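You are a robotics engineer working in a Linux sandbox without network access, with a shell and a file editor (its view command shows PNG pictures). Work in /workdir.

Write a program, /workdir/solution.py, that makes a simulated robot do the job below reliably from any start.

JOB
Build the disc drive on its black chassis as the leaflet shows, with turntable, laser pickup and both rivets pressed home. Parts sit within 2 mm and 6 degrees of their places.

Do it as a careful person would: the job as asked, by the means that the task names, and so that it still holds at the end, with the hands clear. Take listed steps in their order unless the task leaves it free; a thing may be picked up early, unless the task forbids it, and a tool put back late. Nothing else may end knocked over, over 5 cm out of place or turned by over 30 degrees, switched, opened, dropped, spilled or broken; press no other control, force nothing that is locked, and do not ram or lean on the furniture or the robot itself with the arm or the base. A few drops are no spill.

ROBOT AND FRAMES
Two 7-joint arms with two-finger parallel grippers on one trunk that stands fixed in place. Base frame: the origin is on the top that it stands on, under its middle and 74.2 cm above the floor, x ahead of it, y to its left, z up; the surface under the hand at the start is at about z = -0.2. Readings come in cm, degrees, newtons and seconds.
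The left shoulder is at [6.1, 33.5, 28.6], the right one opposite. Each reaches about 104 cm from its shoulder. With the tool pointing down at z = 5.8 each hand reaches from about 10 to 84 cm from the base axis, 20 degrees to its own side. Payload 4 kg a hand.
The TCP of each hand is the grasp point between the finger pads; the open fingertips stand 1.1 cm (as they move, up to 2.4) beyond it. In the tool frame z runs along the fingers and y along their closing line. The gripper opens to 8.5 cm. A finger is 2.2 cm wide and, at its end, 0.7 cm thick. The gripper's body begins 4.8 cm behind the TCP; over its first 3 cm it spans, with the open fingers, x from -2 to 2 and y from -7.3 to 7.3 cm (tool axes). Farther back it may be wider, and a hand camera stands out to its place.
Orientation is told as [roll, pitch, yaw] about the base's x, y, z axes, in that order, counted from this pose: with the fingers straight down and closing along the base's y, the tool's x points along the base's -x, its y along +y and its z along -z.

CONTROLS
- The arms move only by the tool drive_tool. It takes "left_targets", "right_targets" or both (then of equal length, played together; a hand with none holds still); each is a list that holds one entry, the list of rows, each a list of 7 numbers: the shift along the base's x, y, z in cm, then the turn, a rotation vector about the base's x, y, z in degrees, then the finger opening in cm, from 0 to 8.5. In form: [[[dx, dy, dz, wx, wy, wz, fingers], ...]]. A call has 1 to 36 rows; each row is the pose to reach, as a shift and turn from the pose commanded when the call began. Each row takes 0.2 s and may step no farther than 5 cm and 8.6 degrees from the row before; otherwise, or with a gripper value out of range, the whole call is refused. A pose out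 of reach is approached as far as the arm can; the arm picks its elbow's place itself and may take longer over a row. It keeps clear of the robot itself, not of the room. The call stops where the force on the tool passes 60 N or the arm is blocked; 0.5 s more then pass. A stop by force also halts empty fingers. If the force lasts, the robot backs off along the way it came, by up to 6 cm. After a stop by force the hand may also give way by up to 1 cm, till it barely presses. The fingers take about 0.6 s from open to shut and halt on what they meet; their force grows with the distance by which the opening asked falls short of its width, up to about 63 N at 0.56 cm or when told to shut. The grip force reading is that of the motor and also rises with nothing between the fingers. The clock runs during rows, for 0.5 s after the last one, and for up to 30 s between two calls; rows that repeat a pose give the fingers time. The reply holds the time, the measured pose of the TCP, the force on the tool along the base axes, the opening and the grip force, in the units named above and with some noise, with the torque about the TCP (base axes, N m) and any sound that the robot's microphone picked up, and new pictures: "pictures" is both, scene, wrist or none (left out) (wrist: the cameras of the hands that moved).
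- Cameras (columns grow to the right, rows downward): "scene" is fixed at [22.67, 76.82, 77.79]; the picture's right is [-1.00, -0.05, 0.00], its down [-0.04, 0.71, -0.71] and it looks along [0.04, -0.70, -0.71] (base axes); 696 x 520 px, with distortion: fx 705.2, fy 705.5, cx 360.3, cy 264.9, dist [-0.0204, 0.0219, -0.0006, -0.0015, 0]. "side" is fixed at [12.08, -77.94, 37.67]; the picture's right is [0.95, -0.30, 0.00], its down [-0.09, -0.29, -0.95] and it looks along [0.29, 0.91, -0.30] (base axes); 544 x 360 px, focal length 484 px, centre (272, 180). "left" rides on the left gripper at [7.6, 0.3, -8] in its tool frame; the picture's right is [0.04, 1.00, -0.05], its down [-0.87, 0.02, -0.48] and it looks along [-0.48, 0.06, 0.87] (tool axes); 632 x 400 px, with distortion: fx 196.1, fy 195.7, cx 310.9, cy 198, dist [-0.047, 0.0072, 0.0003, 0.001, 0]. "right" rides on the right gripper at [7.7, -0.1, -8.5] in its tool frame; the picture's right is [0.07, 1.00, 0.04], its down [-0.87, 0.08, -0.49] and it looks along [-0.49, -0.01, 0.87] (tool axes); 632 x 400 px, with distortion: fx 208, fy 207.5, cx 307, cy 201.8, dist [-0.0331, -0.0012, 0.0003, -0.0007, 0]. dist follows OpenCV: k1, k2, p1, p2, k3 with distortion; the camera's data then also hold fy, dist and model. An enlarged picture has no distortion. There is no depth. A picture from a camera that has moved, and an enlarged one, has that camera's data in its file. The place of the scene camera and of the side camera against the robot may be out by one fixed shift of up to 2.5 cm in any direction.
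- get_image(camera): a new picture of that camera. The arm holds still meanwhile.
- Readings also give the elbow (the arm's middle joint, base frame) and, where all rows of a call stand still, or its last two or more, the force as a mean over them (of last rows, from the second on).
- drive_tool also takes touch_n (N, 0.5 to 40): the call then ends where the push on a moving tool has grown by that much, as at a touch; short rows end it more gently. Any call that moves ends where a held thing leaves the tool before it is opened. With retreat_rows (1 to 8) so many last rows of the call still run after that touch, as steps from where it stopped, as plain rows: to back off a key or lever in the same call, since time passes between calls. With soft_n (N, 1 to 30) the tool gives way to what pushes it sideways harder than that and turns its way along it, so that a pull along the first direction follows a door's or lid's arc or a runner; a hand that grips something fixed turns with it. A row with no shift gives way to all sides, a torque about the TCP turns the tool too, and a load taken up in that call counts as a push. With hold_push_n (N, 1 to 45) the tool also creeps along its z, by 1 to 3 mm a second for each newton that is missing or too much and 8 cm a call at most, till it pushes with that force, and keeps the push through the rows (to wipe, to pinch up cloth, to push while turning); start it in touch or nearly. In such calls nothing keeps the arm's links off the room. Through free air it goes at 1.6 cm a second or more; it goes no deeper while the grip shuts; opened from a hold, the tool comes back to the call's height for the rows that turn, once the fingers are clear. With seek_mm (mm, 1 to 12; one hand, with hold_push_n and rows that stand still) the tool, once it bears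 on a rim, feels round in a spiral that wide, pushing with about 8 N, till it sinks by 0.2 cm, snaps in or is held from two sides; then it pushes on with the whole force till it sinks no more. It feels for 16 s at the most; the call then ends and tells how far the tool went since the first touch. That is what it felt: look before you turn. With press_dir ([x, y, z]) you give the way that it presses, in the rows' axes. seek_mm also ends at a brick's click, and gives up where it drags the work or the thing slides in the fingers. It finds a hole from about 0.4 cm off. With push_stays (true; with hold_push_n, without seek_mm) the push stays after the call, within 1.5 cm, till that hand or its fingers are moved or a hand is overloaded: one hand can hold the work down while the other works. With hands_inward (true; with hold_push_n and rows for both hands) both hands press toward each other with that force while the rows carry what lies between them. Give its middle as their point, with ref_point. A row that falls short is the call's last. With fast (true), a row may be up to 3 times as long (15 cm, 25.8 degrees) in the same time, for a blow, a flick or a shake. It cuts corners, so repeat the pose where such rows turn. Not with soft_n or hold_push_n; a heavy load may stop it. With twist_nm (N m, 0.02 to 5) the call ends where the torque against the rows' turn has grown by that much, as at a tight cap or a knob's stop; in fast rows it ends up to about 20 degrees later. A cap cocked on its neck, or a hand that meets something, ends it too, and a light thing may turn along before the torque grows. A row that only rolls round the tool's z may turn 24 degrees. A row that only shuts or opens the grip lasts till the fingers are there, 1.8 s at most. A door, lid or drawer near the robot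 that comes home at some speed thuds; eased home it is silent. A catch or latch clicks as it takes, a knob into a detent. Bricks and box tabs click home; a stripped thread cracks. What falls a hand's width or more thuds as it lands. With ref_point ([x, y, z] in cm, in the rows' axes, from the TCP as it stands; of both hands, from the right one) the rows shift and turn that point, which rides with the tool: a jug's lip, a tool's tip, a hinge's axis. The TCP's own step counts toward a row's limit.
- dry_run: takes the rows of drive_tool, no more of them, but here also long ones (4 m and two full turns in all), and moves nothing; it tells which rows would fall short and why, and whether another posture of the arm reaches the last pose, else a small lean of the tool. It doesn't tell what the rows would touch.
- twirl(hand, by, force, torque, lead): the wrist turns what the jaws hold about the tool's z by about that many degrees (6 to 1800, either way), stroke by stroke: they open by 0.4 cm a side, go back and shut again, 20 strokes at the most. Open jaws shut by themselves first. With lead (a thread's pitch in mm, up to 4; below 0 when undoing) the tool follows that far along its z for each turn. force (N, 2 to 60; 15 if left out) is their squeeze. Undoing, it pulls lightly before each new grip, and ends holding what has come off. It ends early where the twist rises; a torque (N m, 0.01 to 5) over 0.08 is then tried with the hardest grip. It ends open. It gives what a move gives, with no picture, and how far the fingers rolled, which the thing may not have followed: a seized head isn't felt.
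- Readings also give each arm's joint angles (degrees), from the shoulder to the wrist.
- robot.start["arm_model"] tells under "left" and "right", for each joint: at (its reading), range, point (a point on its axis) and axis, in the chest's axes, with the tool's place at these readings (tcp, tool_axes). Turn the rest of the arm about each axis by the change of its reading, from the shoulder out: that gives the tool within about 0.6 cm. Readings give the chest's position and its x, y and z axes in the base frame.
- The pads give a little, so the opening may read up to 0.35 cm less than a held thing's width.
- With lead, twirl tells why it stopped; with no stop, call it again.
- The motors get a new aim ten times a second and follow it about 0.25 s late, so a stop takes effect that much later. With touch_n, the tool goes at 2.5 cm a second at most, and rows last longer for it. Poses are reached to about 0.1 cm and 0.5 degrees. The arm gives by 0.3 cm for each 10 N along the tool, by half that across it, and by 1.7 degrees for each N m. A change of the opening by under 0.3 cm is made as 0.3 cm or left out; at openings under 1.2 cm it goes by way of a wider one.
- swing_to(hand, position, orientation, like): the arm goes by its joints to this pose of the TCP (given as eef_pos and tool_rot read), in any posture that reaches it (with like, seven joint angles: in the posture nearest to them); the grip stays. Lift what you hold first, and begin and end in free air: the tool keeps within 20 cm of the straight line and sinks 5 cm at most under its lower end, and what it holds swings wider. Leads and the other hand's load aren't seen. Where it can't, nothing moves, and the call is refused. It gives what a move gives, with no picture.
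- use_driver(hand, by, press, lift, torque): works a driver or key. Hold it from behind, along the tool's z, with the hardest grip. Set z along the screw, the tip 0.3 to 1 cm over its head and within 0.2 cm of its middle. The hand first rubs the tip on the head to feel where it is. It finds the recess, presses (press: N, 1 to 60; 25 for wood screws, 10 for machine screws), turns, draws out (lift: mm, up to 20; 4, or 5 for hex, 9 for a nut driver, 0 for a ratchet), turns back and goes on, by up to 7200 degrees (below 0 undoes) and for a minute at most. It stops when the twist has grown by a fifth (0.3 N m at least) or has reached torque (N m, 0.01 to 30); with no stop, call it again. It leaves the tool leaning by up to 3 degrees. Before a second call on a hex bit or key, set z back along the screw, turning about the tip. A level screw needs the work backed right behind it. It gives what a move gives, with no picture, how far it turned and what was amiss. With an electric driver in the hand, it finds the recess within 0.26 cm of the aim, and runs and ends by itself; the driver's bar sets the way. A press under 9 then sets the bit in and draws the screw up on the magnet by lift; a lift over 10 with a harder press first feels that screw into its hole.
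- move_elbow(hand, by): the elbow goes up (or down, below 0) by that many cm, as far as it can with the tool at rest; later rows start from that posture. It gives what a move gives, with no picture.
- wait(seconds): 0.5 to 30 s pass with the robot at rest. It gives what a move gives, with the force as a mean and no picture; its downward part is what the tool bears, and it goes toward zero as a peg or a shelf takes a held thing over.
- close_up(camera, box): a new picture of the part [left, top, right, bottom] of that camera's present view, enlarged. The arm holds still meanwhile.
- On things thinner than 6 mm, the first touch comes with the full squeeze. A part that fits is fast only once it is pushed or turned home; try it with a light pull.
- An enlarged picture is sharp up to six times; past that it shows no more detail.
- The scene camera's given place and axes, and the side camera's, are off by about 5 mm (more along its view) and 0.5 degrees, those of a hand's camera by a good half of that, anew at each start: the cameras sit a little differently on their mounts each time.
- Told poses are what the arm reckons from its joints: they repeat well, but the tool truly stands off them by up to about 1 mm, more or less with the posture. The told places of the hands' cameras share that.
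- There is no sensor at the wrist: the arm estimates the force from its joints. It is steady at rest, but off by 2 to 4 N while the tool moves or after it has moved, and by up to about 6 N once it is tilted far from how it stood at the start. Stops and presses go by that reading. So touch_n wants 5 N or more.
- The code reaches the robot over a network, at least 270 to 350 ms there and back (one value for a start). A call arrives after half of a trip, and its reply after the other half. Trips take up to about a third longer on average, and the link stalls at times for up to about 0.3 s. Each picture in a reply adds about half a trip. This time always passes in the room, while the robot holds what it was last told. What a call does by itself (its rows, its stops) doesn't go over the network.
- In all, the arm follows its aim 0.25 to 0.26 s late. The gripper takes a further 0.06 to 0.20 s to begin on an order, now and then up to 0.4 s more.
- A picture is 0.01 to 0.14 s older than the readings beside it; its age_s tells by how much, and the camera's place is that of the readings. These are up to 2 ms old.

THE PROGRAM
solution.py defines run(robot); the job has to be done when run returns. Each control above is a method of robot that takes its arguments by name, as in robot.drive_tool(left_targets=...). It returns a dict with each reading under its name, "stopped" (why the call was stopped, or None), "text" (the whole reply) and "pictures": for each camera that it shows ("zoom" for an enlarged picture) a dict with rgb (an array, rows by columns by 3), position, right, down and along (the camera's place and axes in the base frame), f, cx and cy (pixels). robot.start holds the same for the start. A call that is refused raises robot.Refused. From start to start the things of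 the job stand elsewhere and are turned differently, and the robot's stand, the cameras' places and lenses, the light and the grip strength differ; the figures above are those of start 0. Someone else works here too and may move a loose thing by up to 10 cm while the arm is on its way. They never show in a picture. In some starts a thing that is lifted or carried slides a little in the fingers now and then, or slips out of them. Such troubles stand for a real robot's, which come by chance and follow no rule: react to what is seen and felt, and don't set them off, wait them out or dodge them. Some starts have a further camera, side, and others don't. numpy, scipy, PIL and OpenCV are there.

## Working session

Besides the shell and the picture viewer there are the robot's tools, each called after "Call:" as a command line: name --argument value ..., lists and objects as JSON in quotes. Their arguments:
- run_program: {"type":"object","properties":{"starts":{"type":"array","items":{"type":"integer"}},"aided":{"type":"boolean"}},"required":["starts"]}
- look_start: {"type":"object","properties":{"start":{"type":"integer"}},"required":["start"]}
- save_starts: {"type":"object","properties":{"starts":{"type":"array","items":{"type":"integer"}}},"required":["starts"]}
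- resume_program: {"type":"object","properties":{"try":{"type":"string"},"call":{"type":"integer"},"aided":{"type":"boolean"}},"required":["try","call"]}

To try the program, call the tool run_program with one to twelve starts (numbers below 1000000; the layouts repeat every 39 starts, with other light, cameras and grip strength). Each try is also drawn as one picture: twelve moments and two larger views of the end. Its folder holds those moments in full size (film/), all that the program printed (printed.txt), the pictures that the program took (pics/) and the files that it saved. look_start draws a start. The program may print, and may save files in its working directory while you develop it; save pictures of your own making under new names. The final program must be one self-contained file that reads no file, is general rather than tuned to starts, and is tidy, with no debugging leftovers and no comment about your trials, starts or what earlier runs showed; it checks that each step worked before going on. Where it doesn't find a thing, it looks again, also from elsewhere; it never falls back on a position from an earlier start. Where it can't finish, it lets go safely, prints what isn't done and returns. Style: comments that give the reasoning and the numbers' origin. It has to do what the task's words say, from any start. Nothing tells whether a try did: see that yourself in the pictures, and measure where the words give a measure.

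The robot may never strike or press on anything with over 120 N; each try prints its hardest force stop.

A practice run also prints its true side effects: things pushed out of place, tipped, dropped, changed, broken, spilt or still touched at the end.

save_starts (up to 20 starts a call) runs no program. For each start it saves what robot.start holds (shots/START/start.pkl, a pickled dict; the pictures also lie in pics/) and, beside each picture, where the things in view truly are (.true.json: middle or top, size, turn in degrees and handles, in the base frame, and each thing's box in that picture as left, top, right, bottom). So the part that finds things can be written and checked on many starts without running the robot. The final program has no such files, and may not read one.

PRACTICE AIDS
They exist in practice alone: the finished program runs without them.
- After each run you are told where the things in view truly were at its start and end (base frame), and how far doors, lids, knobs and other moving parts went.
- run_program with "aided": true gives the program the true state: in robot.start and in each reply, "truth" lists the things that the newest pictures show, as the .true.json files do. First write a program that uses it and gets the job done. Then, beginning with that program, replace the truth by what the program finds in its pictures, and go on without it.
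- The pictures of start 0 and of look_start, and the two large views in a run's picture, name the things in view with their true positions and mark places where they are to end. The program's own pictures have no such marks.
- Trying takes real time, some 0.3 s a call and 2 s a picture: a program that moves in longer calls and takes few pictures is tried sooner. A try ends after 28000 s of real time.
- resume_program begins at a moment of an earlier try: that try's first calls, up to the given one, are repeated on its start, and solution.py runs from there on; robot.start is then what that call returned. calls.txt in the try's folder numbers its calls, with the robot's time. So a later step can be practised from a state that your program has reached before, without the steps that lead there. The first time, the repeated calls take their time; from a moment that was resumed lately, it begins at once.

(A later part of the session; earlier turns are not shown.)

```bash
cd /workdir && dev/seg 033_start201 'rear rivet 3' 'zzz' 190 | grep -v '^scan.*\[\]$' | head -120; dev/span 033_start201 355 364; dev/span 033_start201 380 396
```

```text
== rear rivet 3
hint rear rivet [29.29 -15.23 1.95]
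scan [25.18 -10.86 0.45] (7 True) 6s [('rear rivet' [25.2 -10.8 1.3])]
i(0.64 0.82 43.16) i(0.69 0.81 106.16) lies [25.22 -10.86 1.16] 88.09 0.96
plan False 18.61 right 15.12 0 0 #430
before grip 0.71 0.89 63.54 [-0.03 0 0.03 0.03 0.02 0.49]
  #435 r [26.58 -11.57 3.76] [15 1.8 126.2] F [0.4 -0.8 -0.5] w 1.79 0 TOUCH 
TROUBLE the fingers didn't get down to the rear rivet #435
== rear rivet 4
hint rear rivet [29.26 -15.74 2.05]
scan [25.19 -10.85 0.45] (7 True) 7s [('rear rivet' [25.2 -10.8 1.2])]
i(0.64 0.81 43.39) i(0.71 0.84 118.77) lies [25.19 -10.85 1.16] 87.95 0.96
plan False 13.94 right 15.14 0 0 #443
before grip 0.71 0.92 67.66 [-0.01 0.01 0.01 0.02 0.01 0.47]
  #448 r [26.55 -11.57 3.78] [15 2.2 126.2] F [-0.4 -1.3 -0.5] w 1.76 0.1 TOUCH 
TROUBLE the fingers didn't get down to the rear rivet #448
== rear rivet 5
scan [22.11 -24.19 0.45] (14 False) 2s [('rear rivet' [25.2 -10.8 1.2])]
scan [22.86 11.81 0.45] (14 False) 2s [('front rivet' [25.2 8.3 1.1])]
i(0.62 0.79 42.35) i(0.71 0.85 114.83) lies [25.19 -10.86 1.16] 87.39 0.97
plan False 15.18 right 15.22 0 0 #469
before grip 0.71 0.92 62.11 [0 0.03 0 0.03 0.02 0.51]
  #474 r [26.56 -11.49 3.76] [14.8 2.6 126.4] F [1.5 -0.4 0.7] w 1.83 0.1 TOUCH 
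TROUBLE the fingers didn't get down to the rear rivet #474
== rear rivet 6
hint rear rivet [29.51 -4.87 1.25]
scan [25.19 -10.83 0.45] (7 True) 7s [('rear rivet' [25.2 -10.8 1.2])]
i(0.63 0.78 44.11) i(0.72 0.86 123.34) lies [25.21 -10.85 1.16] 87.88 0.96
plan False 17.58 right 15.15 0 0 #482
before grip 0.71 0.92 63.79 [-0.04 0.01 0.01 0.02 0.02 0.39]
  #487 r [26.53 -11.56 3.76] [15 2.1 126] F [-0.4 -0.9 0.4] w 1.83 0.1 TOUCH 
TROUBLE the fingers didn't get down to the rear rivet #487
== rear rivet 7
hint rear rivet [29.28 -15.69 1.95]
scan [25.18 -10.84 0.45] (7 True) 7s [('rear rivet' [25.2 -10.8 1.3])]
i(0.67 0.82 47.37) i(0.72 0.84 117.94) lies [25.2 -10.87 1.16] 87.87 0.96
plan False 19.85 right 15.15 0 0 #495
before grip 0.71 0.93 66.43 [-0.02 0.01 0.02 0.02 0.02 0.33]
  #501 r [26.53 -11.58 3.76] [14.8 2.1 126.5] F [0.9 -0.1 1.6] w 1.76 0.1 TOUCH 
TROUBLE the fingers didn't get down to the rear rivet #501
== rear rivet 8
scan [22.11 -24.19 0.45] (14 False) 2s [('rear rivet' [25.2 -10.9 1.2])]
scan [22.86 11.81 0.45] (14 False) 2s [('front rivet' [25.2 8.3 1.1])]
i(0.62 0.79 41.39) i(0.72 0.85 117.37) lies [25.2 -10.85 1.15] 88.25 0.95
plan False 17.96 right 15.1 0 0 #522
before grip 0.71 0.92 69.48 [0 0.02 0.03 0.04 0.03 0.16]
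  #527 r [26.66 -11.43 4.11] [14.9 1.7 126.1] F [-1 -0.8 1.1] w 1.79 0.2 TOUCH 
TROUBLE the fingers didn't get down to the rear rivet #527
== rear rivet 9
hint rear rivet [29.26 -15.64 2.15]
scan [25.2 -10.83 0.45] (7 True) 6s [('rear rivet' [25.2 -10.8 1.2])]
i(0.63 0.81 42.75) i(0.71 0.84 116.3) lies [25.18 -10.86 1.17] 87.81 0.97
plan False 17.31 right 17.07 6 0 #535
before grip 0.68 0.92 57.05 [-0.02 0.03 0 0.02 0.02 0.27]
  #540 r [26.4 -11.32 3.67] [15.1 8 127.8] F [-0.3 0.7 0.2] w 1.76 0 TOUCH 
TROUBLE the fingers didn't get down to the rear rivet #540
== rear rivet 10
hint rear rivet [28.68 -15.03 1.25]
scan [25.16 -10.83 0.45] (7 True) 6s [('rear rivet' [25.2 -10.8 1.2])]
i(0.67 0.85 49.66) i(0.71 0.85 118.79) lies [25.19 -10.85 1.16] 87.7 0.96
plan False 17.24 right 15.17 0 0 #548
before grip 0.71 0.92 65.28 [-0.02 0.01 0.01 0.03 0.02 0.5]
  #554 r [26.57 -11.55 3.77] [14.9 2.3 126.4] F [0.1 0.3 0.7] w 1.79 0.1 TOUCH 
TROUBLE the fingers didn't get down to the rear rivet #554
  #355 l 3  [26.13 -5.48 13.54] [0.2 0 90.1] F [-1 -2.2 4] w 8.5 0.1  
inspect 0.68 0.83 51.69
  #357 l 3  [21.31 -5.58 12.93] [-22 0 89.9] F [-0.1 -1.7 0.2] w 8.5 0  
inspect 0.66 0.8 89.51
lies [25.14 -10.86 1.15] 87.48 0.96
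plan True 23.7 left 15.48 71.91 0.36
  #359 l 1  [21.29 -5.61 12.91] [-22 -0.1 89.9] F [0 -1.7 0.1] w 1.79 0  
  #360 l 9  [26.37 -12.54 5.36] [0.1 -15.7 126.8] F [-1.4 -1.2 1.2] w 1.79 0  
before grip 0.54 0.74 14.25 [0.02 -0.01 0.06 0.03 0.02 -0.24]
  #362 l 8 {'touch_n': 7} [26.33 -12.49 3.41] [-0.1 -15.6 126.8] F [-3.2 -2 4.1] w 1.79 0 TOUCH 
TROUBLE the fingers didn't get down to the rear rivet
  #363 l 1  [26.31 -12.49 3.42] [-0.1 -15.6 126.7] F [-3.5 -1.6 3.2] w 2.3 0  
  #364 l 3  [26.37 -12.46 6.49] [-0.1 -15.5 126.8] F [-1 -0.5 0.4] w 2.3 0.1  
== rear rivet 1
  #380 l 12  [32.5 -0.02 5.49] [0.1 -4.9 73.9] F [-0.3 -2.9 2.5] w 1.29 33.8  
  #381 l 3  [33.45 3.16 4.86] [-0.3 -5.7 60] F [-0.4 -1.8 -0.6] w 1.29 34.2  
  #382 l 9 {'touch_n': 7} [33.43 3.13 3.26] [-0.2 -5.8 60.1] F [-1.3 -0.1 2.9] w 1.29 34.2  
  #383 l 1  [33.43 3.13 3.25] [0.3 -5.9 60.1] F [-2 -1 2] w 2.22 0.4  
  #384 l 3  [33.43 3.14 6.78] [0.2 -5.9 60.1] F [-0.2 -1.6 1] w 2.22 0.1  
  #385 l 2  [37.06 7.69 13.52] [0 -0.2 60.3] F [-2.5 -1.9 0.2] w 8.5 0.1  
inspect 0.7 0.87 63.2
  #387 l 3  [37.11 11.74 11.16] [-11.5 19.2 57.9] F [-3.6 -4.5 2] w 8.5 0.1  
  #388 l move_ 1 {'by': 2.9930854338050494} [37.1 11.72 11.15] [-11.4 19.2 58] F [-0.2 -1.4 0.2] w 8.5 0.1  
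inspect 0.7 0.84 116.03
lies [33.69 3.31 1.18] 85.86 0.99
plan True 19.79 right 7.86 77.89 0.18
  #390 r 1  [38.51 -65.52 35.97] [0.1 0.3 135.2] F [0 -0.3 -2.3] w 2.38 0.1  
  #391 l 13  [47.13 32.12 25.59] [8.6 10 129.8] F [-2.4 -0.7 2.2] w 8.5 0.1  
  #392 l 11  [43.94 56.5 33.06] [3.6 -1 -162.5] F [0.4 -2.4 1.1] w 8.5 0.1  
  #393 l 5  [38.49 65.52 36.02] [0.2 0 -135] F [-2 -1.7 0.9] w 8.5 0  
  #394 r 12  [50.88 -19.5 16.76] [3.3 -3.7 -158.8] F [-0.2 -0.4 -0.7] w 2.3 0  
  #395 r 8  [34.45 4.73 5.44] [0.1 -7.7 -120.1] F [0.6 0.2 -0.7] w 2.3 0  
before grip 0.02 0.02 -61.28 [-1.27 -0.11 -0.02 -0.01 0 0.36]
TROUBLE the rear rivet isn't where it was
```

View /workdir/runs/033_start201/film.png

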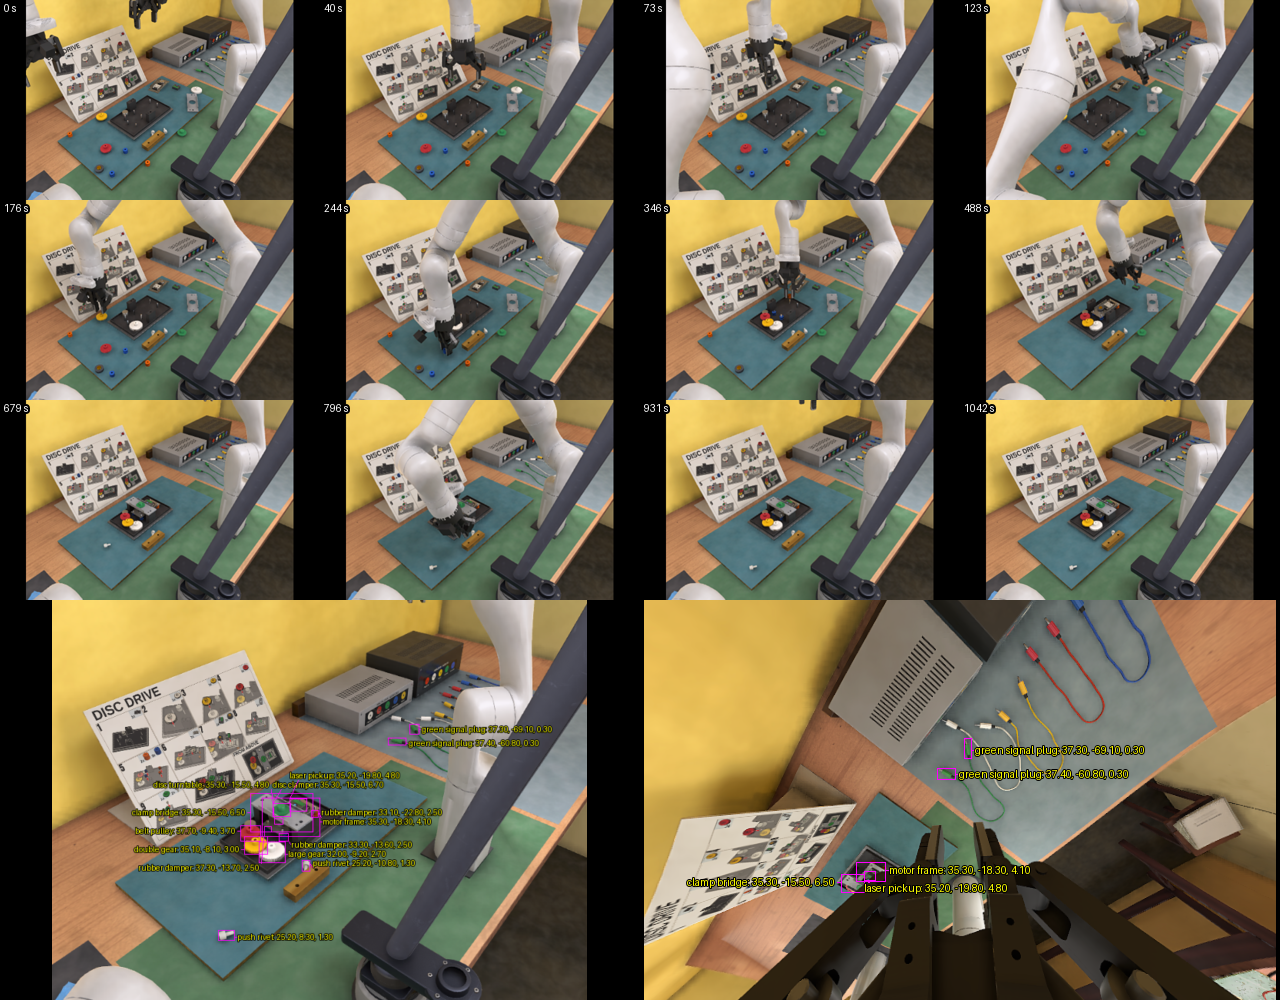

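```bash
cd /workdir && cat dev/near.py; cat dev/pics.py | head -30; OMP_NUM_THREADS=1 python dev/pics.py 033_start201 2 1 '#415-426'; cat dev/src/60_setup.py
```

```text
# near.py START nseated side x y z r p y width [dz]: nearest balls
__name__='x'
exec(open('dev/plantest.py').read())
s=int(sys.argv[1])%39; n=int(sys.argv[2]); v=list(map(float,sys.argv[4:]))
room,ch=fake_room(s)
for part in PARTS[:n]: room.things[part]=Body(part.shape,ch.pose@shift(np.multiply(part.seat,ch.size)),ch.size)
arm=room.arms[sys.argv[3]=='l']; T=shift(v[:3]); T[:3,:3]=Rotation.from_euler('xyz',v[3:6],degrees=True).as_matrix(); T=T@DOWN
B=hand_balls(v[6],arm.mount); c=apply(T,B[:,:3])
for name,b in room.things.items():
    d=b.distance(c)-B[:,3]
    if d.min()<2: print(getattr(name,'name',name),[(B[i].round(1).tolist(),round(d[i],2)) for i in np.argsort(d)[:2]])
exec(open('dev/lib.py').read())
# pics.py RUN cols scale sel...   sel = index | a-b | tag substring
run,cols,k=sys.argv[1],int(sys.argv[2]),float(sys.argv[3]); P=load(run); ims=[]
for sel in sys.argv[4:]:
    if sel[0].isdigit(): a=list(map(int,sel.split('-'))); I=range(a[0],min(a[-1]+1,len(P)))
    elif sel[0]=='#': a=list(map(int,sel[1:].split('-'))); I=[i for i,p in enumerate(P) if a[0]<=p.z['n']<=a[-1]]
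    else: I=[i for i,p in enumerate(P) if sel in p.tag]
    for i in I:
        p=P[i]; im=cv2.resize(np.ascontiguousarray(p.rgb[...,::-1]),None,fx=k,fy=k,interpolation=cv2.INTER_AREA)
        for px in p.z.get('px',[]):
            for u in np.rint((px.astype(float)+.5)*k-.5).astype(int): im[u[1]:u[1]+1,u[0]:u[0]+1]=(255,0,255)
        cv2.putText(im,'%d #%d %s'%(i,p.z['n'],p.tag),(2,11),0,0.4,(0,255,255),1); ims.append(im)
sheet(ims,cols)


# ------------------------------------------------------------------------------------------------
# Setting up: the chassis, the cameras' mounts and the leaflet
# ------------------------------------------------------------------------------------------------

def find_chassis(room):
    """Looks over the top ahead of the robot, then to its sides. One picture can't tell size from
    distance, so for now the chassis is taken to lie on a board on a top at z = -0.3."""
    for y in (-8, 25, -40, 5):
        point = np.array([33, y, BOARD_THICK - 0.3])
        room.view_from(point, 52)
        picture = room.see(point, 26)
        view = picture.facing(point, 40, 3.5, Z)
        _, body = max((slide(view, Body(CHASSIS, shift(point) @ turn(yaw * Z), size), 28)
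                       for yaw in range(0, 180, 4) for size in np.arange(0.88, 1.13, 0.03)), key=lambda entry: entry[0])
        found = best_of(locate(picture, body.at(body.pose @ turn(yaw * Z)), 1.5, 7) for yaw in (0, 180))
        if found.match > 0.4 and found.score > 100:
            return found.body.scaled((picture.eye[2] - point[2]) / (picture.eye[2] - found.body.pose[2, 3]), picture.eye)
    raise Trouble('the chassis is nowhere to be seen')


def sight_pads(arm):
    """Where the middle of the shut pads' pale sides is in the camera's own frame."""
    arm.fingers(0)
    for _ in range(3):
        picture = arm.look(apply(arm.pose, np.mean(PLATES.bounds, 0)), 2.4)
        picture.blockers = []
        plates = Body(PLATES, arm.pose)
        normal = arm.pose[:3, 0]
        _, plates = slide(picture.facing(plates.middle, 3.8, 25, normal), plates, 1.5, normal)
        found = fit([picture], plates, (0.5, 0.5, 0.5, 0.3, 0.3, 0.3), 0.15)
        if found.match > 0.4:
            return apply(inv(picture.camera), found.body.middle)
        arm.straight(moved(arm.pose, turned=-20 * np.sign(arm.joints[6]) * arm.roll_sense * Z))    # other light
    raise Trouble("the %s camera doesn't show the fingers" % arm.side)


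def nudged(pose, x):
    return pose @ shift(x[:3]) @ turn(x[3:6])


def calibrate(room, arm, pads):
    """Finds how a camera really sits on its hand; gives the chassis, whose pose and size come with that.

    They are right when views of the chassis from several sides agree and the pads show where they are.
    The black chassis also serves as a grey card for the camera's colour cast.
    """
    chassis, views, greys = room.things['chassis'], [], []
    # Views side by side give the size, turned and leaning ones the mount. The later ones are spares.
    for along, spin, lean in (-5, -50, 0), (5, -50, 0), (0, 60, 0), (0, 60, 0.5), (5, 0, 0), (-5, 0, 0), (0, -90, 0.3):
        if len(views) == 4:
            break
        toward = unit(lean * unit((chassis.middle - arm.shoulder) * (1, 1, 0)) - Z) if lean else None
        try:
            room.view_from(chassis.world((along, 0, 3)), 25, [arm], toward, spin=spin * np.sign(-arm.shoulder[1]))
        except Trouble:
            continue
        picture = room.see(chassis.middle, 9, 'chassis')
        found = locate(picture, chassis, 1.5, 11)
        if found.match > 0.45:
            views.append((arm.pose, found.body.at(inv(picture.camera) @ found.body.pose)))
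            greys.append(unit(picture.colour(picture.project(found.body.world(np.c_[3 * circle(40) + (3, 0), [FLOOR] * 40])))))
    if len(views) < 3:
        raise Trouble("the %s camera doesn't show the chassis clearly" % arm.side)

    def misfit(x):
        mount = nudged(arm.told_mount, x[7:])
        seen = [change(nudged(chassis.pose, x), tool @ mount @ body.scaled(x[6] / body.size, 0).pose) for tool, body in views]
        return np.r_[np.ravel(np.divide(seen, (0.03, 0.03, 0.03, 0.1, 0.1, 0.06))),      # how far views scatter
                     (apply(mount, pads) - np.mean(PLATES.bounds, 0)) / 0.012,
                     turn_of(nudged(chassis.pose, x) @ turn(-heading(chassis.pose[:3, 0]) * Z))[:2] / 0.1,    # it lies level
                     x[7:] / 0.35]                                                       # a mount's told error

    x = least_squares(misfit, np.r_[np.zeros(6), chassis.size, np.zeros(6)], loss='soft_l1', f_scale=2).x
    dbg('calibration', misfit(x), x[7:])
    arm.mount = nudged(arm.told_mount, x[7:])
    arm.doubt = max(np.sqrt(np.mean(misfit(x) ** 2)) - 1, 0)
    arm.gains = np.mean(greys, 0).max() / np.mean(greys, 0)
    return Body(CHASSIS, nudged(chassis.pose, x), x[6])


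def lay_out(room, chassis):
    """Notes the chassis, and what goes with it: the board under it and the top under that."""
    pose = moved(chassis.pose, turned=swing(chassis.axis, Z))
    room.things.update(chassis=chassis.at(pose), board=Body(BOARD, pose, chassis.size),
                       block=Body(BLOCK, pose, chassis.size), outskirts=Body(OUTSKIRTS, pose))
    room.table = pose[2, 3] - BOARD_THICK * chassis.size


def behind_board(room):
    """The pose of a leaflet that leans back right behind the middle of the board."""
    board = room.things['board']
    return board.pose @ shift((0, BOARD.bounds[1][1] + 2, room.table - board.pose[2, 3])) @ turn(LEAFLET_LEAN * X)


def find_leaflet(room):
    """The leaflet topples at a touch. Unless it is found, the whole strip behind the board stays barred."""
    guess = Body(LEAFLET, behind_board(room))
    for distance, steepness in (45, 0.6), (38, 1.2), (48, 2):
        try:
            room.view_from(guess.middle, distance, toward=-unit(guess.axis + steepness * Z))
        except Trouble:
            continue
        picture = room.see(guess.middle, 28)
        view = picture.facing(guess.middle, 42, 3.5, guess.axis)
        _, body = max((slide(view, Body(LEAFLET, moved(guess.pose, turned=yaw * Z), size), 18, guess.axis)
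                       for yaw in range(-6, 7, 2) for size in np.arange(0.88, 1.13, 0.015)), key=lambda entry: entry[0])
        found = fit([picture], body, (2, 2, 2, 0.3, 0.3, 2), 0.6)
        if found.rim > 0.45 and found.score > 30:
            body = found.body.scaled((picture.eye[2] - room.table) / (picture.eye[2] - found.body.pose[2, 3]), picture.eye)
            room.things['leaflet'] = Body(LEAFLET_BULK, body.pose, body.size)
            return


def set_up(room):
    pads = {}
    for arm in reversed(room.arms):
        arm.limber_up()
        pads[arm] = sight_pads(arm)
        arm.opening = WIDEST
    room.arm = room.arms[1]
    room.park()
    room.arm = room.arms[0]
    lay_out(room, find_chassis(room))
    room.things['leaflet'] = Body(LEAFLET_STRIP, behind_board(room))
    seen = {}
    for arm in sorted(room.arms, key=lambda arm: arm is not room.arm):
        seen[arm] = calibrate(room, arm, pads[arm])
        lay_out(room, seen[min(seen, key=lambda arm: arm.doubt)])
    find_leaflet(room)
```

View /workdir/view/m.png

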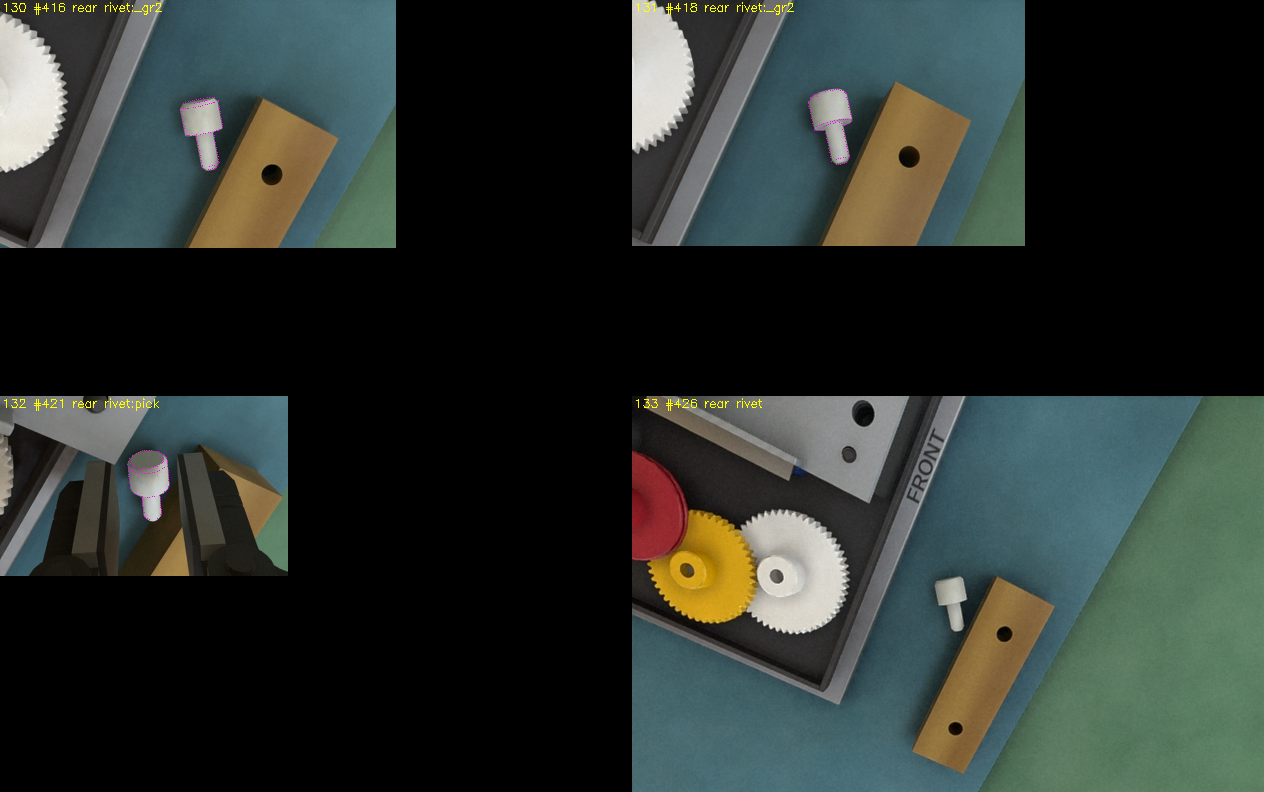

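```bash
cd /workdir && cat dev/lib.py; grep -n "BLOCK\|BOARD\|OUTSK" dev/src/20_parts.py; cat dev/trace.py; grep -a "calibration\|lay_out" runs/033_start201/log.txt | cut -c1-300
```

```text
# dev loader: everything from src + helpers
import glob,pickle,sys,os,time,json
for _f in sorted(glob.glob('/workdir/dev/src/*.py')): exec(compile(open(_f).read(),_f,'exec'))
np.set_printoptions(precision=2,suppress=True,linewidth=170)
sys.path.insert(0,'/workdir/dev')
from truth import things
def cam_of(z):
    T=np.eye(4); U,_,V=np.linalg.svd(np.c_[z['right'],z['down'],z['along']]); T[:3,:3]=U@V; T[:3,3]=z['position']; return T
def pic_of(z): return Picture(z['rgb'],cam_of(z),z['f'],(z['cx']-0.5,z['cy']-0.5))
def draw(p,bodies,k=1,label='',crop=None):
    im=cv2.resize(np.ascontiguousarray(p.rgb[...,::-1]),None,fx=k,fy=k,interpolation=cv2.INTER_CUBIC); allp=[]
    for i,b in enumerate(bodies):
        px=p.outline(b)[1]; px=(px+.5)*k-.5; allp.append(px)
        for u in np.rint(px).astype(int): im[u[1],u[0]]=[(255,0,255),(0,0,255),(255,255,0),(0,255,255)][i%4]
    if crop is not None and len(allp) and len(allp[0]):
        a=np.concatenate(allp); lo=np.maximum(a.min(0)-crop,0).astype(int); hi=(a.max(0)+crop).astype(int); im=im[lo[1]:hi[1],lo[0]:hi[0]].copy()
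    cv2.putText(im,label,(2,11),0,0.4,(255,0,255),1); return im
def sheet(ims,cols,name='/workdir/view/m.png'):
    h=max(i.shape[0] for i in ims); w=max(i.shape[1] for i in ims)
    ims=[np.pad(i,((0,h-i.shape[0]),(0,w-i.shape[1]),(0,0))) for i in ims]
    while len(ims)%cols: ims.append(np.zeros_like(ims[0]))
    cv2.imwrite(name,np.vstack([np.hstack(ims[i:i+cols]) for i in range(0,len(ims),cols)]))
def tri(ps,us):
    A=np.zeros((3,3));b=np.zeros(3)
    for p,u in zip(ps,us):
        d=unit(p.rays(u)); M=np.eye(3)-np.outer(d,d); A+=M; b+=M@p.eye
    return np.linalg.solve(A,b)
if os.path.exists('/workdir/view/m.png'): os.remove('/workdir/view/m.png')
def load(run):
    L=pickle.load(open(sorted(glob.glob(f'/workdir/runs/{run}*/log.pkl'),key=len)[0],'rb')); P=[]
    for z in L:
        p=Picture(cv2.imdecode(z['png'],1),z['pose']@z['mount'],z['f'],z['centre'],[Body(hand_shape(z['width']),z['pose'])]); p.z=z; p.tag=z['tag']; P.append(p)
    return P
RUNS=sorted(os.path.basename(os.path.dirname(f)) for f in glob.glob('/workdir/runs/00[89]*/log.pkl'))
def start_of(run): return int(run.split('start')[1])
def true_chassis(s):
    t=[t for t in things(s) if t['name']=='drive chassis'][0]
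    return Body(CHASSIS,shift([*t['centre'][:2],t['foot_top_z'][0]])@turn(t['yaw']*Z),t['size'][0]/22.4)
def calibrated(r):
    c=pickle.load(open('/workdir/dev/cal.pkl','rb'))[r]; P=load(r); ch=Body(CHASSIS,c['pose'],c['size'])
    for p in P: p.camera=p.z['pose']@c[p.z['side']]
    W={}
    for p in P:
        if p.tag=='cal':
            u=p.project(ch.world([(x,y,1.1) for x in range(1,7) for y in range(-2,3)])).astype(int); c=np.median(p.rgb[u[:,1],u[:,0]],0); W.setdefault(p.z['side'],[]).append(c/c.mean())
    for p in P: w=np.mean(W[p.z['side']],0); p.rgb=np.clip(p.rgb*w.max()/w,0,255).astype(np.uint8)
    return P,ch
13:BOARD_THICK, PLATE = 0.9, 0.4           # thickness of the board and of the bridge
75:BOARD = Shape(0.5).box((-29, 29), (-15.8, 13.8), (-BOARD_THICK, 0))
76:BLOCK = Shape(0.5).box((-11.55, -2.5), (-14.25, -11.4), (0, 1.7))      # the wooden one that is fixed to the board
83:OUTSKIRTS = (Shape(9).box((-120, -46), (-40, 40), (0, 18)).box((46, 120), (-40, 40), (0, 18))


# ---- dev tracing (not part of the final program) ----
import pickle as _pickle, time as _time
_LOG=[]; _TXT=open('log.txt','w'); _T0=_time.time()
def dbg(*a):
    print(*[np.round(x,2).tolist() if isinstance(x,(np.ndarray,float,np.floating)) else x for x in a],file=_TXT,flush=True)
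class _Tr:
    def __init__(s,r): s.r=r; s.start=r.start; s.Refused=r.Refused; s.n=0; s.clock=0
    def __getattr__(s,k):
        def f(**kw):
            try: r=getattr(s.r,k)(**kw)
            except s.Refused as e: dbg('   REFUSED',k,e); raise
            s.n+=1
            if k in('close_up','get_image'): return r
            if k=='dry_run': dbg('  #%d dry'%s.n,r['text'][:300]); return r
            h=kw.get('hand') or ('left' if 'left_targets' in kw else 'right'); rows=kw.get(h+'_targets',[[[]]])[0]; s.clock=r['clock']
            ex={a:b for a,b in r.items() if not a.startswith(('left','right','chest','text','clock','pictures','truth','stopped','stops so'))}
            dbg('  #%d %.0f/%.0fs'%(s.n,r['clock'],_time.time()-_T0),h[0],k[:5],len(rows),{a:b for a,b in kw.items() if 'targets' not in a and a!='hand'} or '',r[h+'_eef_pos'],r[h+'_tool_rot'],'F',r[h+'_force'],'w',r[h+'_width'],r[h+'_gripper_force'],'q',[int(v) for v in r[h+'_joint angles']],(r['stopped'] or '')[:160],ex or '')
            return r
        return f
_look=Arm.look
def _look2(self,point,radius,*a,**k):
    p=_look(self,point,radius,*a,**k)
    if p is not None:
        p.index=len(_LOG)
        _LOG.append(dict(n=self.robot.n,side=self.side,pose=self.pose,told=self.told_mount,mount=self.mount,f=p.f,centre=p.centre,png=cv2.imencode('.png',p.rgb)[1],width=self.width,point=np.array(point),tag=_TAG[0]))
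    return p
def show(p,*bodies):
    import sys
    _LOG[p.index].setdefault('px',[]).extend(p.outline(b)[1].astype(np.float16) for b in bodies); _LOG[p.index]['tag']=_TAG[0]+':'+sys._getframe(1).f_code.co_name
    _LOG[p.index].setdefault('bodies',[]).extend((b.pose,b.size) for b in bodies)
_att=Job.bring
def _att2(self,part,*a,**k): _TAG[0]=part.name; return _att(self,part,*a,**k)
Job.bring=_att2
_gr=Survey.grounded
def _gr2(self,pics,body,*a,**k):
    b=_gr(self,pics,body,*a,**k); dbg('grounded',change(body.pose,b.pose))
    for p in pics: show(p,b)
    return b
Survey.grounded=_gr2
_sc=Survey.scan
def _sc2(self,*a,**k):
    m=self.missing(); t=_time.time(); _sc(self,*a,**k); dbg('scan',a[0],a[1:],'%.0fs'%(_time.time()-t),[(p.name,self.room.things[p].middle.round(1).tolist()) for p in m if p in self.room.things])
Survey.scan=_sc2
_lo=lay_out
def lay_out(room,c): dbg('lay_out',c.pose[:3,3],heading(c.pose[:3,0]),round(c.size,4),change(room.arm.told_mount,room.arm.mount),room.arm.gains); _lo(room,c)
_fl=find_leaflet
def find_leaflet(room): _fl(room); b=room.things['leaflet']; dbg('leaflet',b.shape is LEAFLET_BULK,room.things['chassis'].local(b.pose[:3,3]),b.size)
_TAG=['']
Arm.look=_look2
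_run=run
def run(robot):
    try: _run(_Tr(robot))
    finally: _pickle.dump(_LOG,open('log.pkl','wb'))
lay_out [35.56, -15.41, 0.6] -91.08 1.0 [0.0, 0.0, 0.0, 0.0, 0.0, -0.0] [1.0, 1.0, 1.0]
calibration [0.43, -0.78, -0.03, -0.25, -0.31, -0.14, 0.01, -0.02, -0.97, 1.87, -0.28, -0.15, -0.59, 1.01, 0.93, -0.8, 0.35, 0.03, 0.14, -0.15, 0.06, -0.63, 0.2, 0.26, -0.59, -0.13, -0.03, -0.22, -0.05, -0.54, -0.28, -0.03, 0.29, -0.07, 0.18] [-0.19, -0.1, -0.01, 0.1, -0.02, 0.06]
lay_out [35.3, -15.46, 0.45] -91.19 1.0 [0.11, -0.18, 0.02, -0.01, 0.1, 0.07] [1.0, 1.04, 1.05]
calibration [0.76, 0.05, -0.14, -1.64, 1.21, 0.28, 1.13, 0.82, -0.05, 0.3, 0.26, -0.15, -0.54, 0.22, -0.2, 1.82, -0.16, -0.53, -1.45, -1.2, 0.4, -0.45, -1.09, 0.4, -1.81, 0.29, -0.2, -0.07, 0.18, 0.08, -1.41, 0.9, -0.07, 0.96, -0.07] [0.03, -0.49, 0.31, -0.02, 0.33, -0.03]
lay_out [35.3, -15.46, 0.45] -91.19 1.0 [0.33, 0.07, 0.48, -0.3, -0.04, -0.15] [1.0, 1.11, 1.15]
```

```bash
cd /workdir && cat dev/src/20_parts.py
```

```text
# ------------------------------------------------------------------------------------------------
# The kit. Its lengths are read off enlarged pictures and scaled to a chassis 22.4 long; all pieces
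# share one size factor, which is measured anew. In the chassis's frame x runs to the right as the
# leaflet draws it, y away from the reader, and z up from the board.
# ------------------------------------------------------------------------------------------------

FLOOR, BOSS, TOWER = 1.2, 2.05, 5.4     # heights of the chassis's floor, pulley boss and towers
GEAR_PINS = (-6.2, -3.4, 2.7), (-7.4, -0.33, 3.3), (-6.2, 2.3, 3.85)
DAMPER_PINS = [(x, y, 3.45) for x in (-1.8, 7.4) for y in (2.0, -2.0)]
RIVET_HOLES = (0, 5.2), (0, -5.2)
BOARD_THICK, PLATE = 0.9, 0.4           # thickness of the board and of the bridge


def chassis_shape():
    shape = Shape(0.1).box((-11.2, 11.2), (-7.3, 7.3), (0, 0.8))
    shape.box((-10.5, 10.5), (-6.5, 6.5), (0, FLOOR), edges=False)
    for wall, z in (0, 0.8), (0, 1.82), (0.24, 1.82), (0.24, FLOOR):
        shape.rectangle((wall - 10.5, 10.5 - wall), (wall - 6.5, 6.5 - wall), z)
    for side in (-1, 1):
        shape.box((side * 10.26, side * 10.5), (-6.5, 6.5), (0, 1.82), edges=False)
        shape.box((-10.5, 10.5), (side * 6.26, side * 6.5), (0, 1.82), edges=False)
        shape.box((-1.8, 1.8), (side * 4.4, side * 6), (FLOOR, TOWER)).ring(0.32, TOWER, (0, side * 5.2))
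        shape.turned([(0.2, TOWER), (0.2, 5.8), (0.12, 6)], (side * 1.2, side * 5.2))
    for x, y, top in (*GEAR_PINS, *DAMPER_PINS):
        shape.turned([(0.25, FLOOR), (0.25, top - 0.25), (0.165, top)], (x, y))
    shape.turned([(0.6, FLOOR), (0.6, BOSS)], GEAR_PINS[2][:2])
    return shape.turned([(1.2, FLOOR), (1.2, 2.48), (1.1, 2.58)], (-4, 4.8))


def frame_shape():
    shape = Shape(0.1).box((-5.54, 5.54), (-2.68, 2.68), (0, 0.27)).box((0.4, 2.8), (-1.48, 1.48), (0.5, 0.98))
    shape.turned([(1.18, 0.27), (1.18, 1.07), (0.19, 1.07), (0.19, 1.65), (0.12, 1.8)], (-2.8, 0))
    for side in (-1, 1):
        shape.box((-3.56, 3.56), (side * 2.68, side * 2.81), (0, 1.23))
        shape.ring(0.295, 0.27, (4.6, side * 2)).ring(0.295, 0.27, (-4.6, side * 2))
        shape.turned([(0.2, 0.98), (0.2, 1.45), (0.13, 1.6)], (2, side * 0.8))
    for x in (-0.85, 3.93):
        shape.box((x - 0.15, x + 0.15), (-1.37, 1.37), (0.27, 0.93))
    return shape


def bridge_shape():
    shape = Shape(0.1, twofold=True).box((-2.2, 2.2), (-6.2, 6.2), (0, PLATE)).ring(1.38, PLATE)
    for side in (-1, 1):
        shape.box((side * 2.02, side * 2.2), (-3.98, 3.98), (PLATE, 1.06))
        shape.ring(0.335, PLATE, (0, side * 5.2)).ring(0.22, PLATE, (side * 1.2, side * 5.2))
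    return shape


def damper_shape():
    half = [(0.745, 0), (0.8, 0.055), (0.8, 0.445), (0.73, 0.515), (0.6, 0.515)]
    return bored(Shape(0.09, twofold=True).turned(half + [(r, 1.41 - z) for r, z in half[::-1]]))


def pickup_shape():
    shape = Shape(0.08).box((-1.2, 1.2), (-1.5, 1.5), (0, 1.2)).box((0.2, 1.12), (-1.33, 1.33), (1.2, 1.28))
    shape.ring(0.3, 0, (0.4, 0.8)).ring(0.3, 0, (0.4, -0.8))
    return shape.turned([(0.53, 1.2), (0.53, 1.35), (0.3, 1.35), (0.21, 1.42)], (-0.5, 0))


def wheel_shape(lower, disc, hub, toothed=False):
    """Up to three cylinders on one another, each as (radius, top). Teeth count to half their depth."""
    profile = [(lower[0], 0), lower] if lower[1] else []
    profile += [(disc[0], lower[1]), disc, (hub[0], disc[1]), (hub[0], hub[1] - 0.06), (hub[0] - 0.06, hub[1])]
    return Shape(0.09, toothed).turned(profile)


def bored(shape):
    return shape.ring(0.28, 0).ring(0.28, shape.cones[-1, 5])


CHASSIS = chassis_shape()
BOARD = Shape(0.5).box((-29, 29), (-15.8, 13.8), (-BOARD_THICK, 0))
BLOCK = Shape(0.5).box((-11.55, -2.5), (-14.25, -11.4), (0, 1.7))      # the wooden one that is fixed to the board
# The leaflet, from the middle of its lower edge, with the dark plan view that is printed on it.
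LEAFLET = Shape(0.2).box((-21, 21), (0, 30.2), (-0.05, 0)).rectangle((7.7, 18), (1, 7.8), 0)
LEAFLET_LEAN = 60
LEAFLET_BULK = Shape(5).box((-22, 22), (-0.5, 31.5), (-20, 0.5))     # with its prop and a margin
LEAFLET_STRIP = Shape(5).box((-40, 40), (-0.5, 35), (-20, 0.5))      # wherever behind the board it stands
# What lies round the work place isn't looked at, so the hands keep high over it, and short of the wall.
OUTSKIRTS = (Shape(9).box((-120, -46), (-40, 40), (0, 18)).box((46, 120), (-40, 40), (0, 18))
             .box((-46, 46), (24, 40), (0, 18)).box((-46, 46), (33, 40), (0, 120)))
BRIDGE, DAMPER = bridge_shape(), damper_shape()
RIVET = Shape(0.08).turned([(0.2, 0), (0.3, 0.13), (0.3, 1.3), (0.65, 1.3), (0.65, 2.19), (0.55, 2.3)])
RIVET_HOLE = Shape(0.04).turned([(0.335, 1.29), (0.335, 1.3)])      # its mouth, in the frame of a seated rivet
TURNTABLE = Shape(0.08).turned([(1.4, 0), (1.4, 0.91), (0.72, 0.91), (0.58, 1.32)])

# Hue, how far it may stray, and the range of saturation. They are wide, since glare pales a colour.
COLOURS = {'red': (355, 35, 0.2, 1), 'orange': (26, 22, 0.45, 1), 'yellow': (52, 20, 0.2, 1),
           'green': (135, 28, 0.18, 1), 'blue': (220, 22, 0.38, 1), 'white': (0, 180, 0, 0.25),
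           'grey': (0, 180, 0, 0.5)}


class Hold:
    """A place for the fingers. Its frame has the closing line as y; the pads touch along its z."""

    def __init__(self, width, low, high, at=(0, 0), turned=(0, 0, 0), cost=0.0):
        self.width, self.length, self.cost = width, high - low, cost
        self.frame = shift((*at, (low + high) / 2)) @ turn(turned)


class Part:
    """seat is where its underside ends up; entry is how far above that it first meets its pin or hole.
    face is the height at which it can be pressed down and the gap to leave between the fingertips
    for that. mark is a colour and where it shows, for a part that is otherwise grey."""

    def __init__(self, name, shape, colour, seat, entry, holds, face=None, push_fit=False, mark=None):
        self.name, self.shape, self.colour, self.seat, self.entry = name, shape, colour, seat, entry
        self.holds, self.face, self.push_fit, self.mark = holds, face, push_fit, mark
        self.soft = shape is DAMPER

    def like(self, other):
        return self.shape is other.shape and self.colour == other.colour


def damper(name, colour, pin):
    return Part(name, DAMPER, colour, (*pin[:2], FLOOR), pin[2] - FLOOR,
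                [Hold(1.6, 0, 1.4), Hold(1.4, 0.1, 1.3, turned=90 * X, cost=1)], face=(1.4, 0.9))     # astride the pin


def rivet(name, hole):
    return Part(name, RIVET, 'white', (*hole, TOWER + PLATE - 1.3), 1.3,
                [Hold(1.3, 1.3, 2.2), Hold(2.3, 0.9, 1.4, turned=90 * X, cost=1)], face=(2.3, 0), push_fit=True)


def wheel(name, colour, pin, foot, lower, disc, hub, toothed=False):
    return Part(name, bored(wheel_shape(lower, disc, hub, toothed)), colour, (*pin[:2], foot), pin[2] - foot,
                [Hold(2 * hub[0], disc[1], hub[1]), Hold(2 * disc[0] - 0.15 * toothed, lower[1], disc[1], cost=3)],
                face=(hub[1], 0))


# The leaflet's steps 2 to 9. The frame lies on the 1.4 high dampers, and carries the next two parts.
DECK = FLOOR + 1.4
PARTS = [
    wheel('large gear', 'white', GEAR_PINS[0], FLOOR, (0, 0), (2.4, 0.78), (0.8, 1.9), toothed=True),
    wheel('double gear', 'yellow', GEAR_PINS[1], FLOOR, (0.88, 0.85), (2.1, 1.4), (0.7, 2.4), toothed=True),
    wheel('belt pulley', 'red', GEAR_PINS[2], BOSS, (0.78, 0.71), (1.9, 1.17), (0.7, 2.22)),
    damper('rear blue damper', 'blue', DAMPER_PINS[0]),
    damper('front blue damper', 'blue', DAMPER_PINS[1]),
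    damper('rear orange damper', 'orange', DAMPER_PINS[2]),
    damper('front orange damper', 'orange', DAMPER_PINS[3]),
    Part('motor frame', frame_shape(), 'grey', (2.8, 0, DECK), DAMPER_PINS[0][2] - DECK,
         [Hold(5.7, 0, 1.2, (x, 0), cost=abs(x) / 2) for x in (0.7, 2.5, -2.5)], face=(1.23, 4.8)),    # on its rails
    Part('turntable', TURNTABLE, 'grey', (0, 0, DECK + 1.05), 0.75,
         [Hold(2.8, 0, 0.9), Hold(1.3, 0.15, 1.15, turned=90 * X, cost=3)],
         face=(1.3, 0), push_fit=True, mark=('yellow', (0, 0, 1.3))),
    Part('laser pickup', pickup_shape(), 'grey', (4.4, 0, DECK + 1.0), 0.6,
         [Hold(3.0, 0, 1.2), Hold(2.4, 0, 1.2, turned=90 * Z)],
         face=(1.2, 1.5), push_fit=True, mark=('green', (0.7, 0, 1.28))),     # astride the lens
    Part('clamp bridge', BRIDGE, 'grey', (0, 0, TOWER), 0.6,
         [Hold(4.4, 0, 1.1, (0, y), 90 * Z, cost=abs(y) / 2) for y in (0, 2.5, -2.5)], face=(PLATE, 5)),
    Part('disc clamper', wheel_shape((1.25, 0.63), (1.66, 0.96), (0.77, 2.0)), 'green', (0, 0, TOWER + PLATE - 0.63), 0.63,
         [Hold(1.6, 0.97, 2.0), Hold(3.4, 0.55, 1.05, cost=3)], face=(2.0, 0)),
    rivet('rear rivet', RIVET_HOLES[0]),
    rivet('front rivet', RIVET_HOLES[1])]
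```

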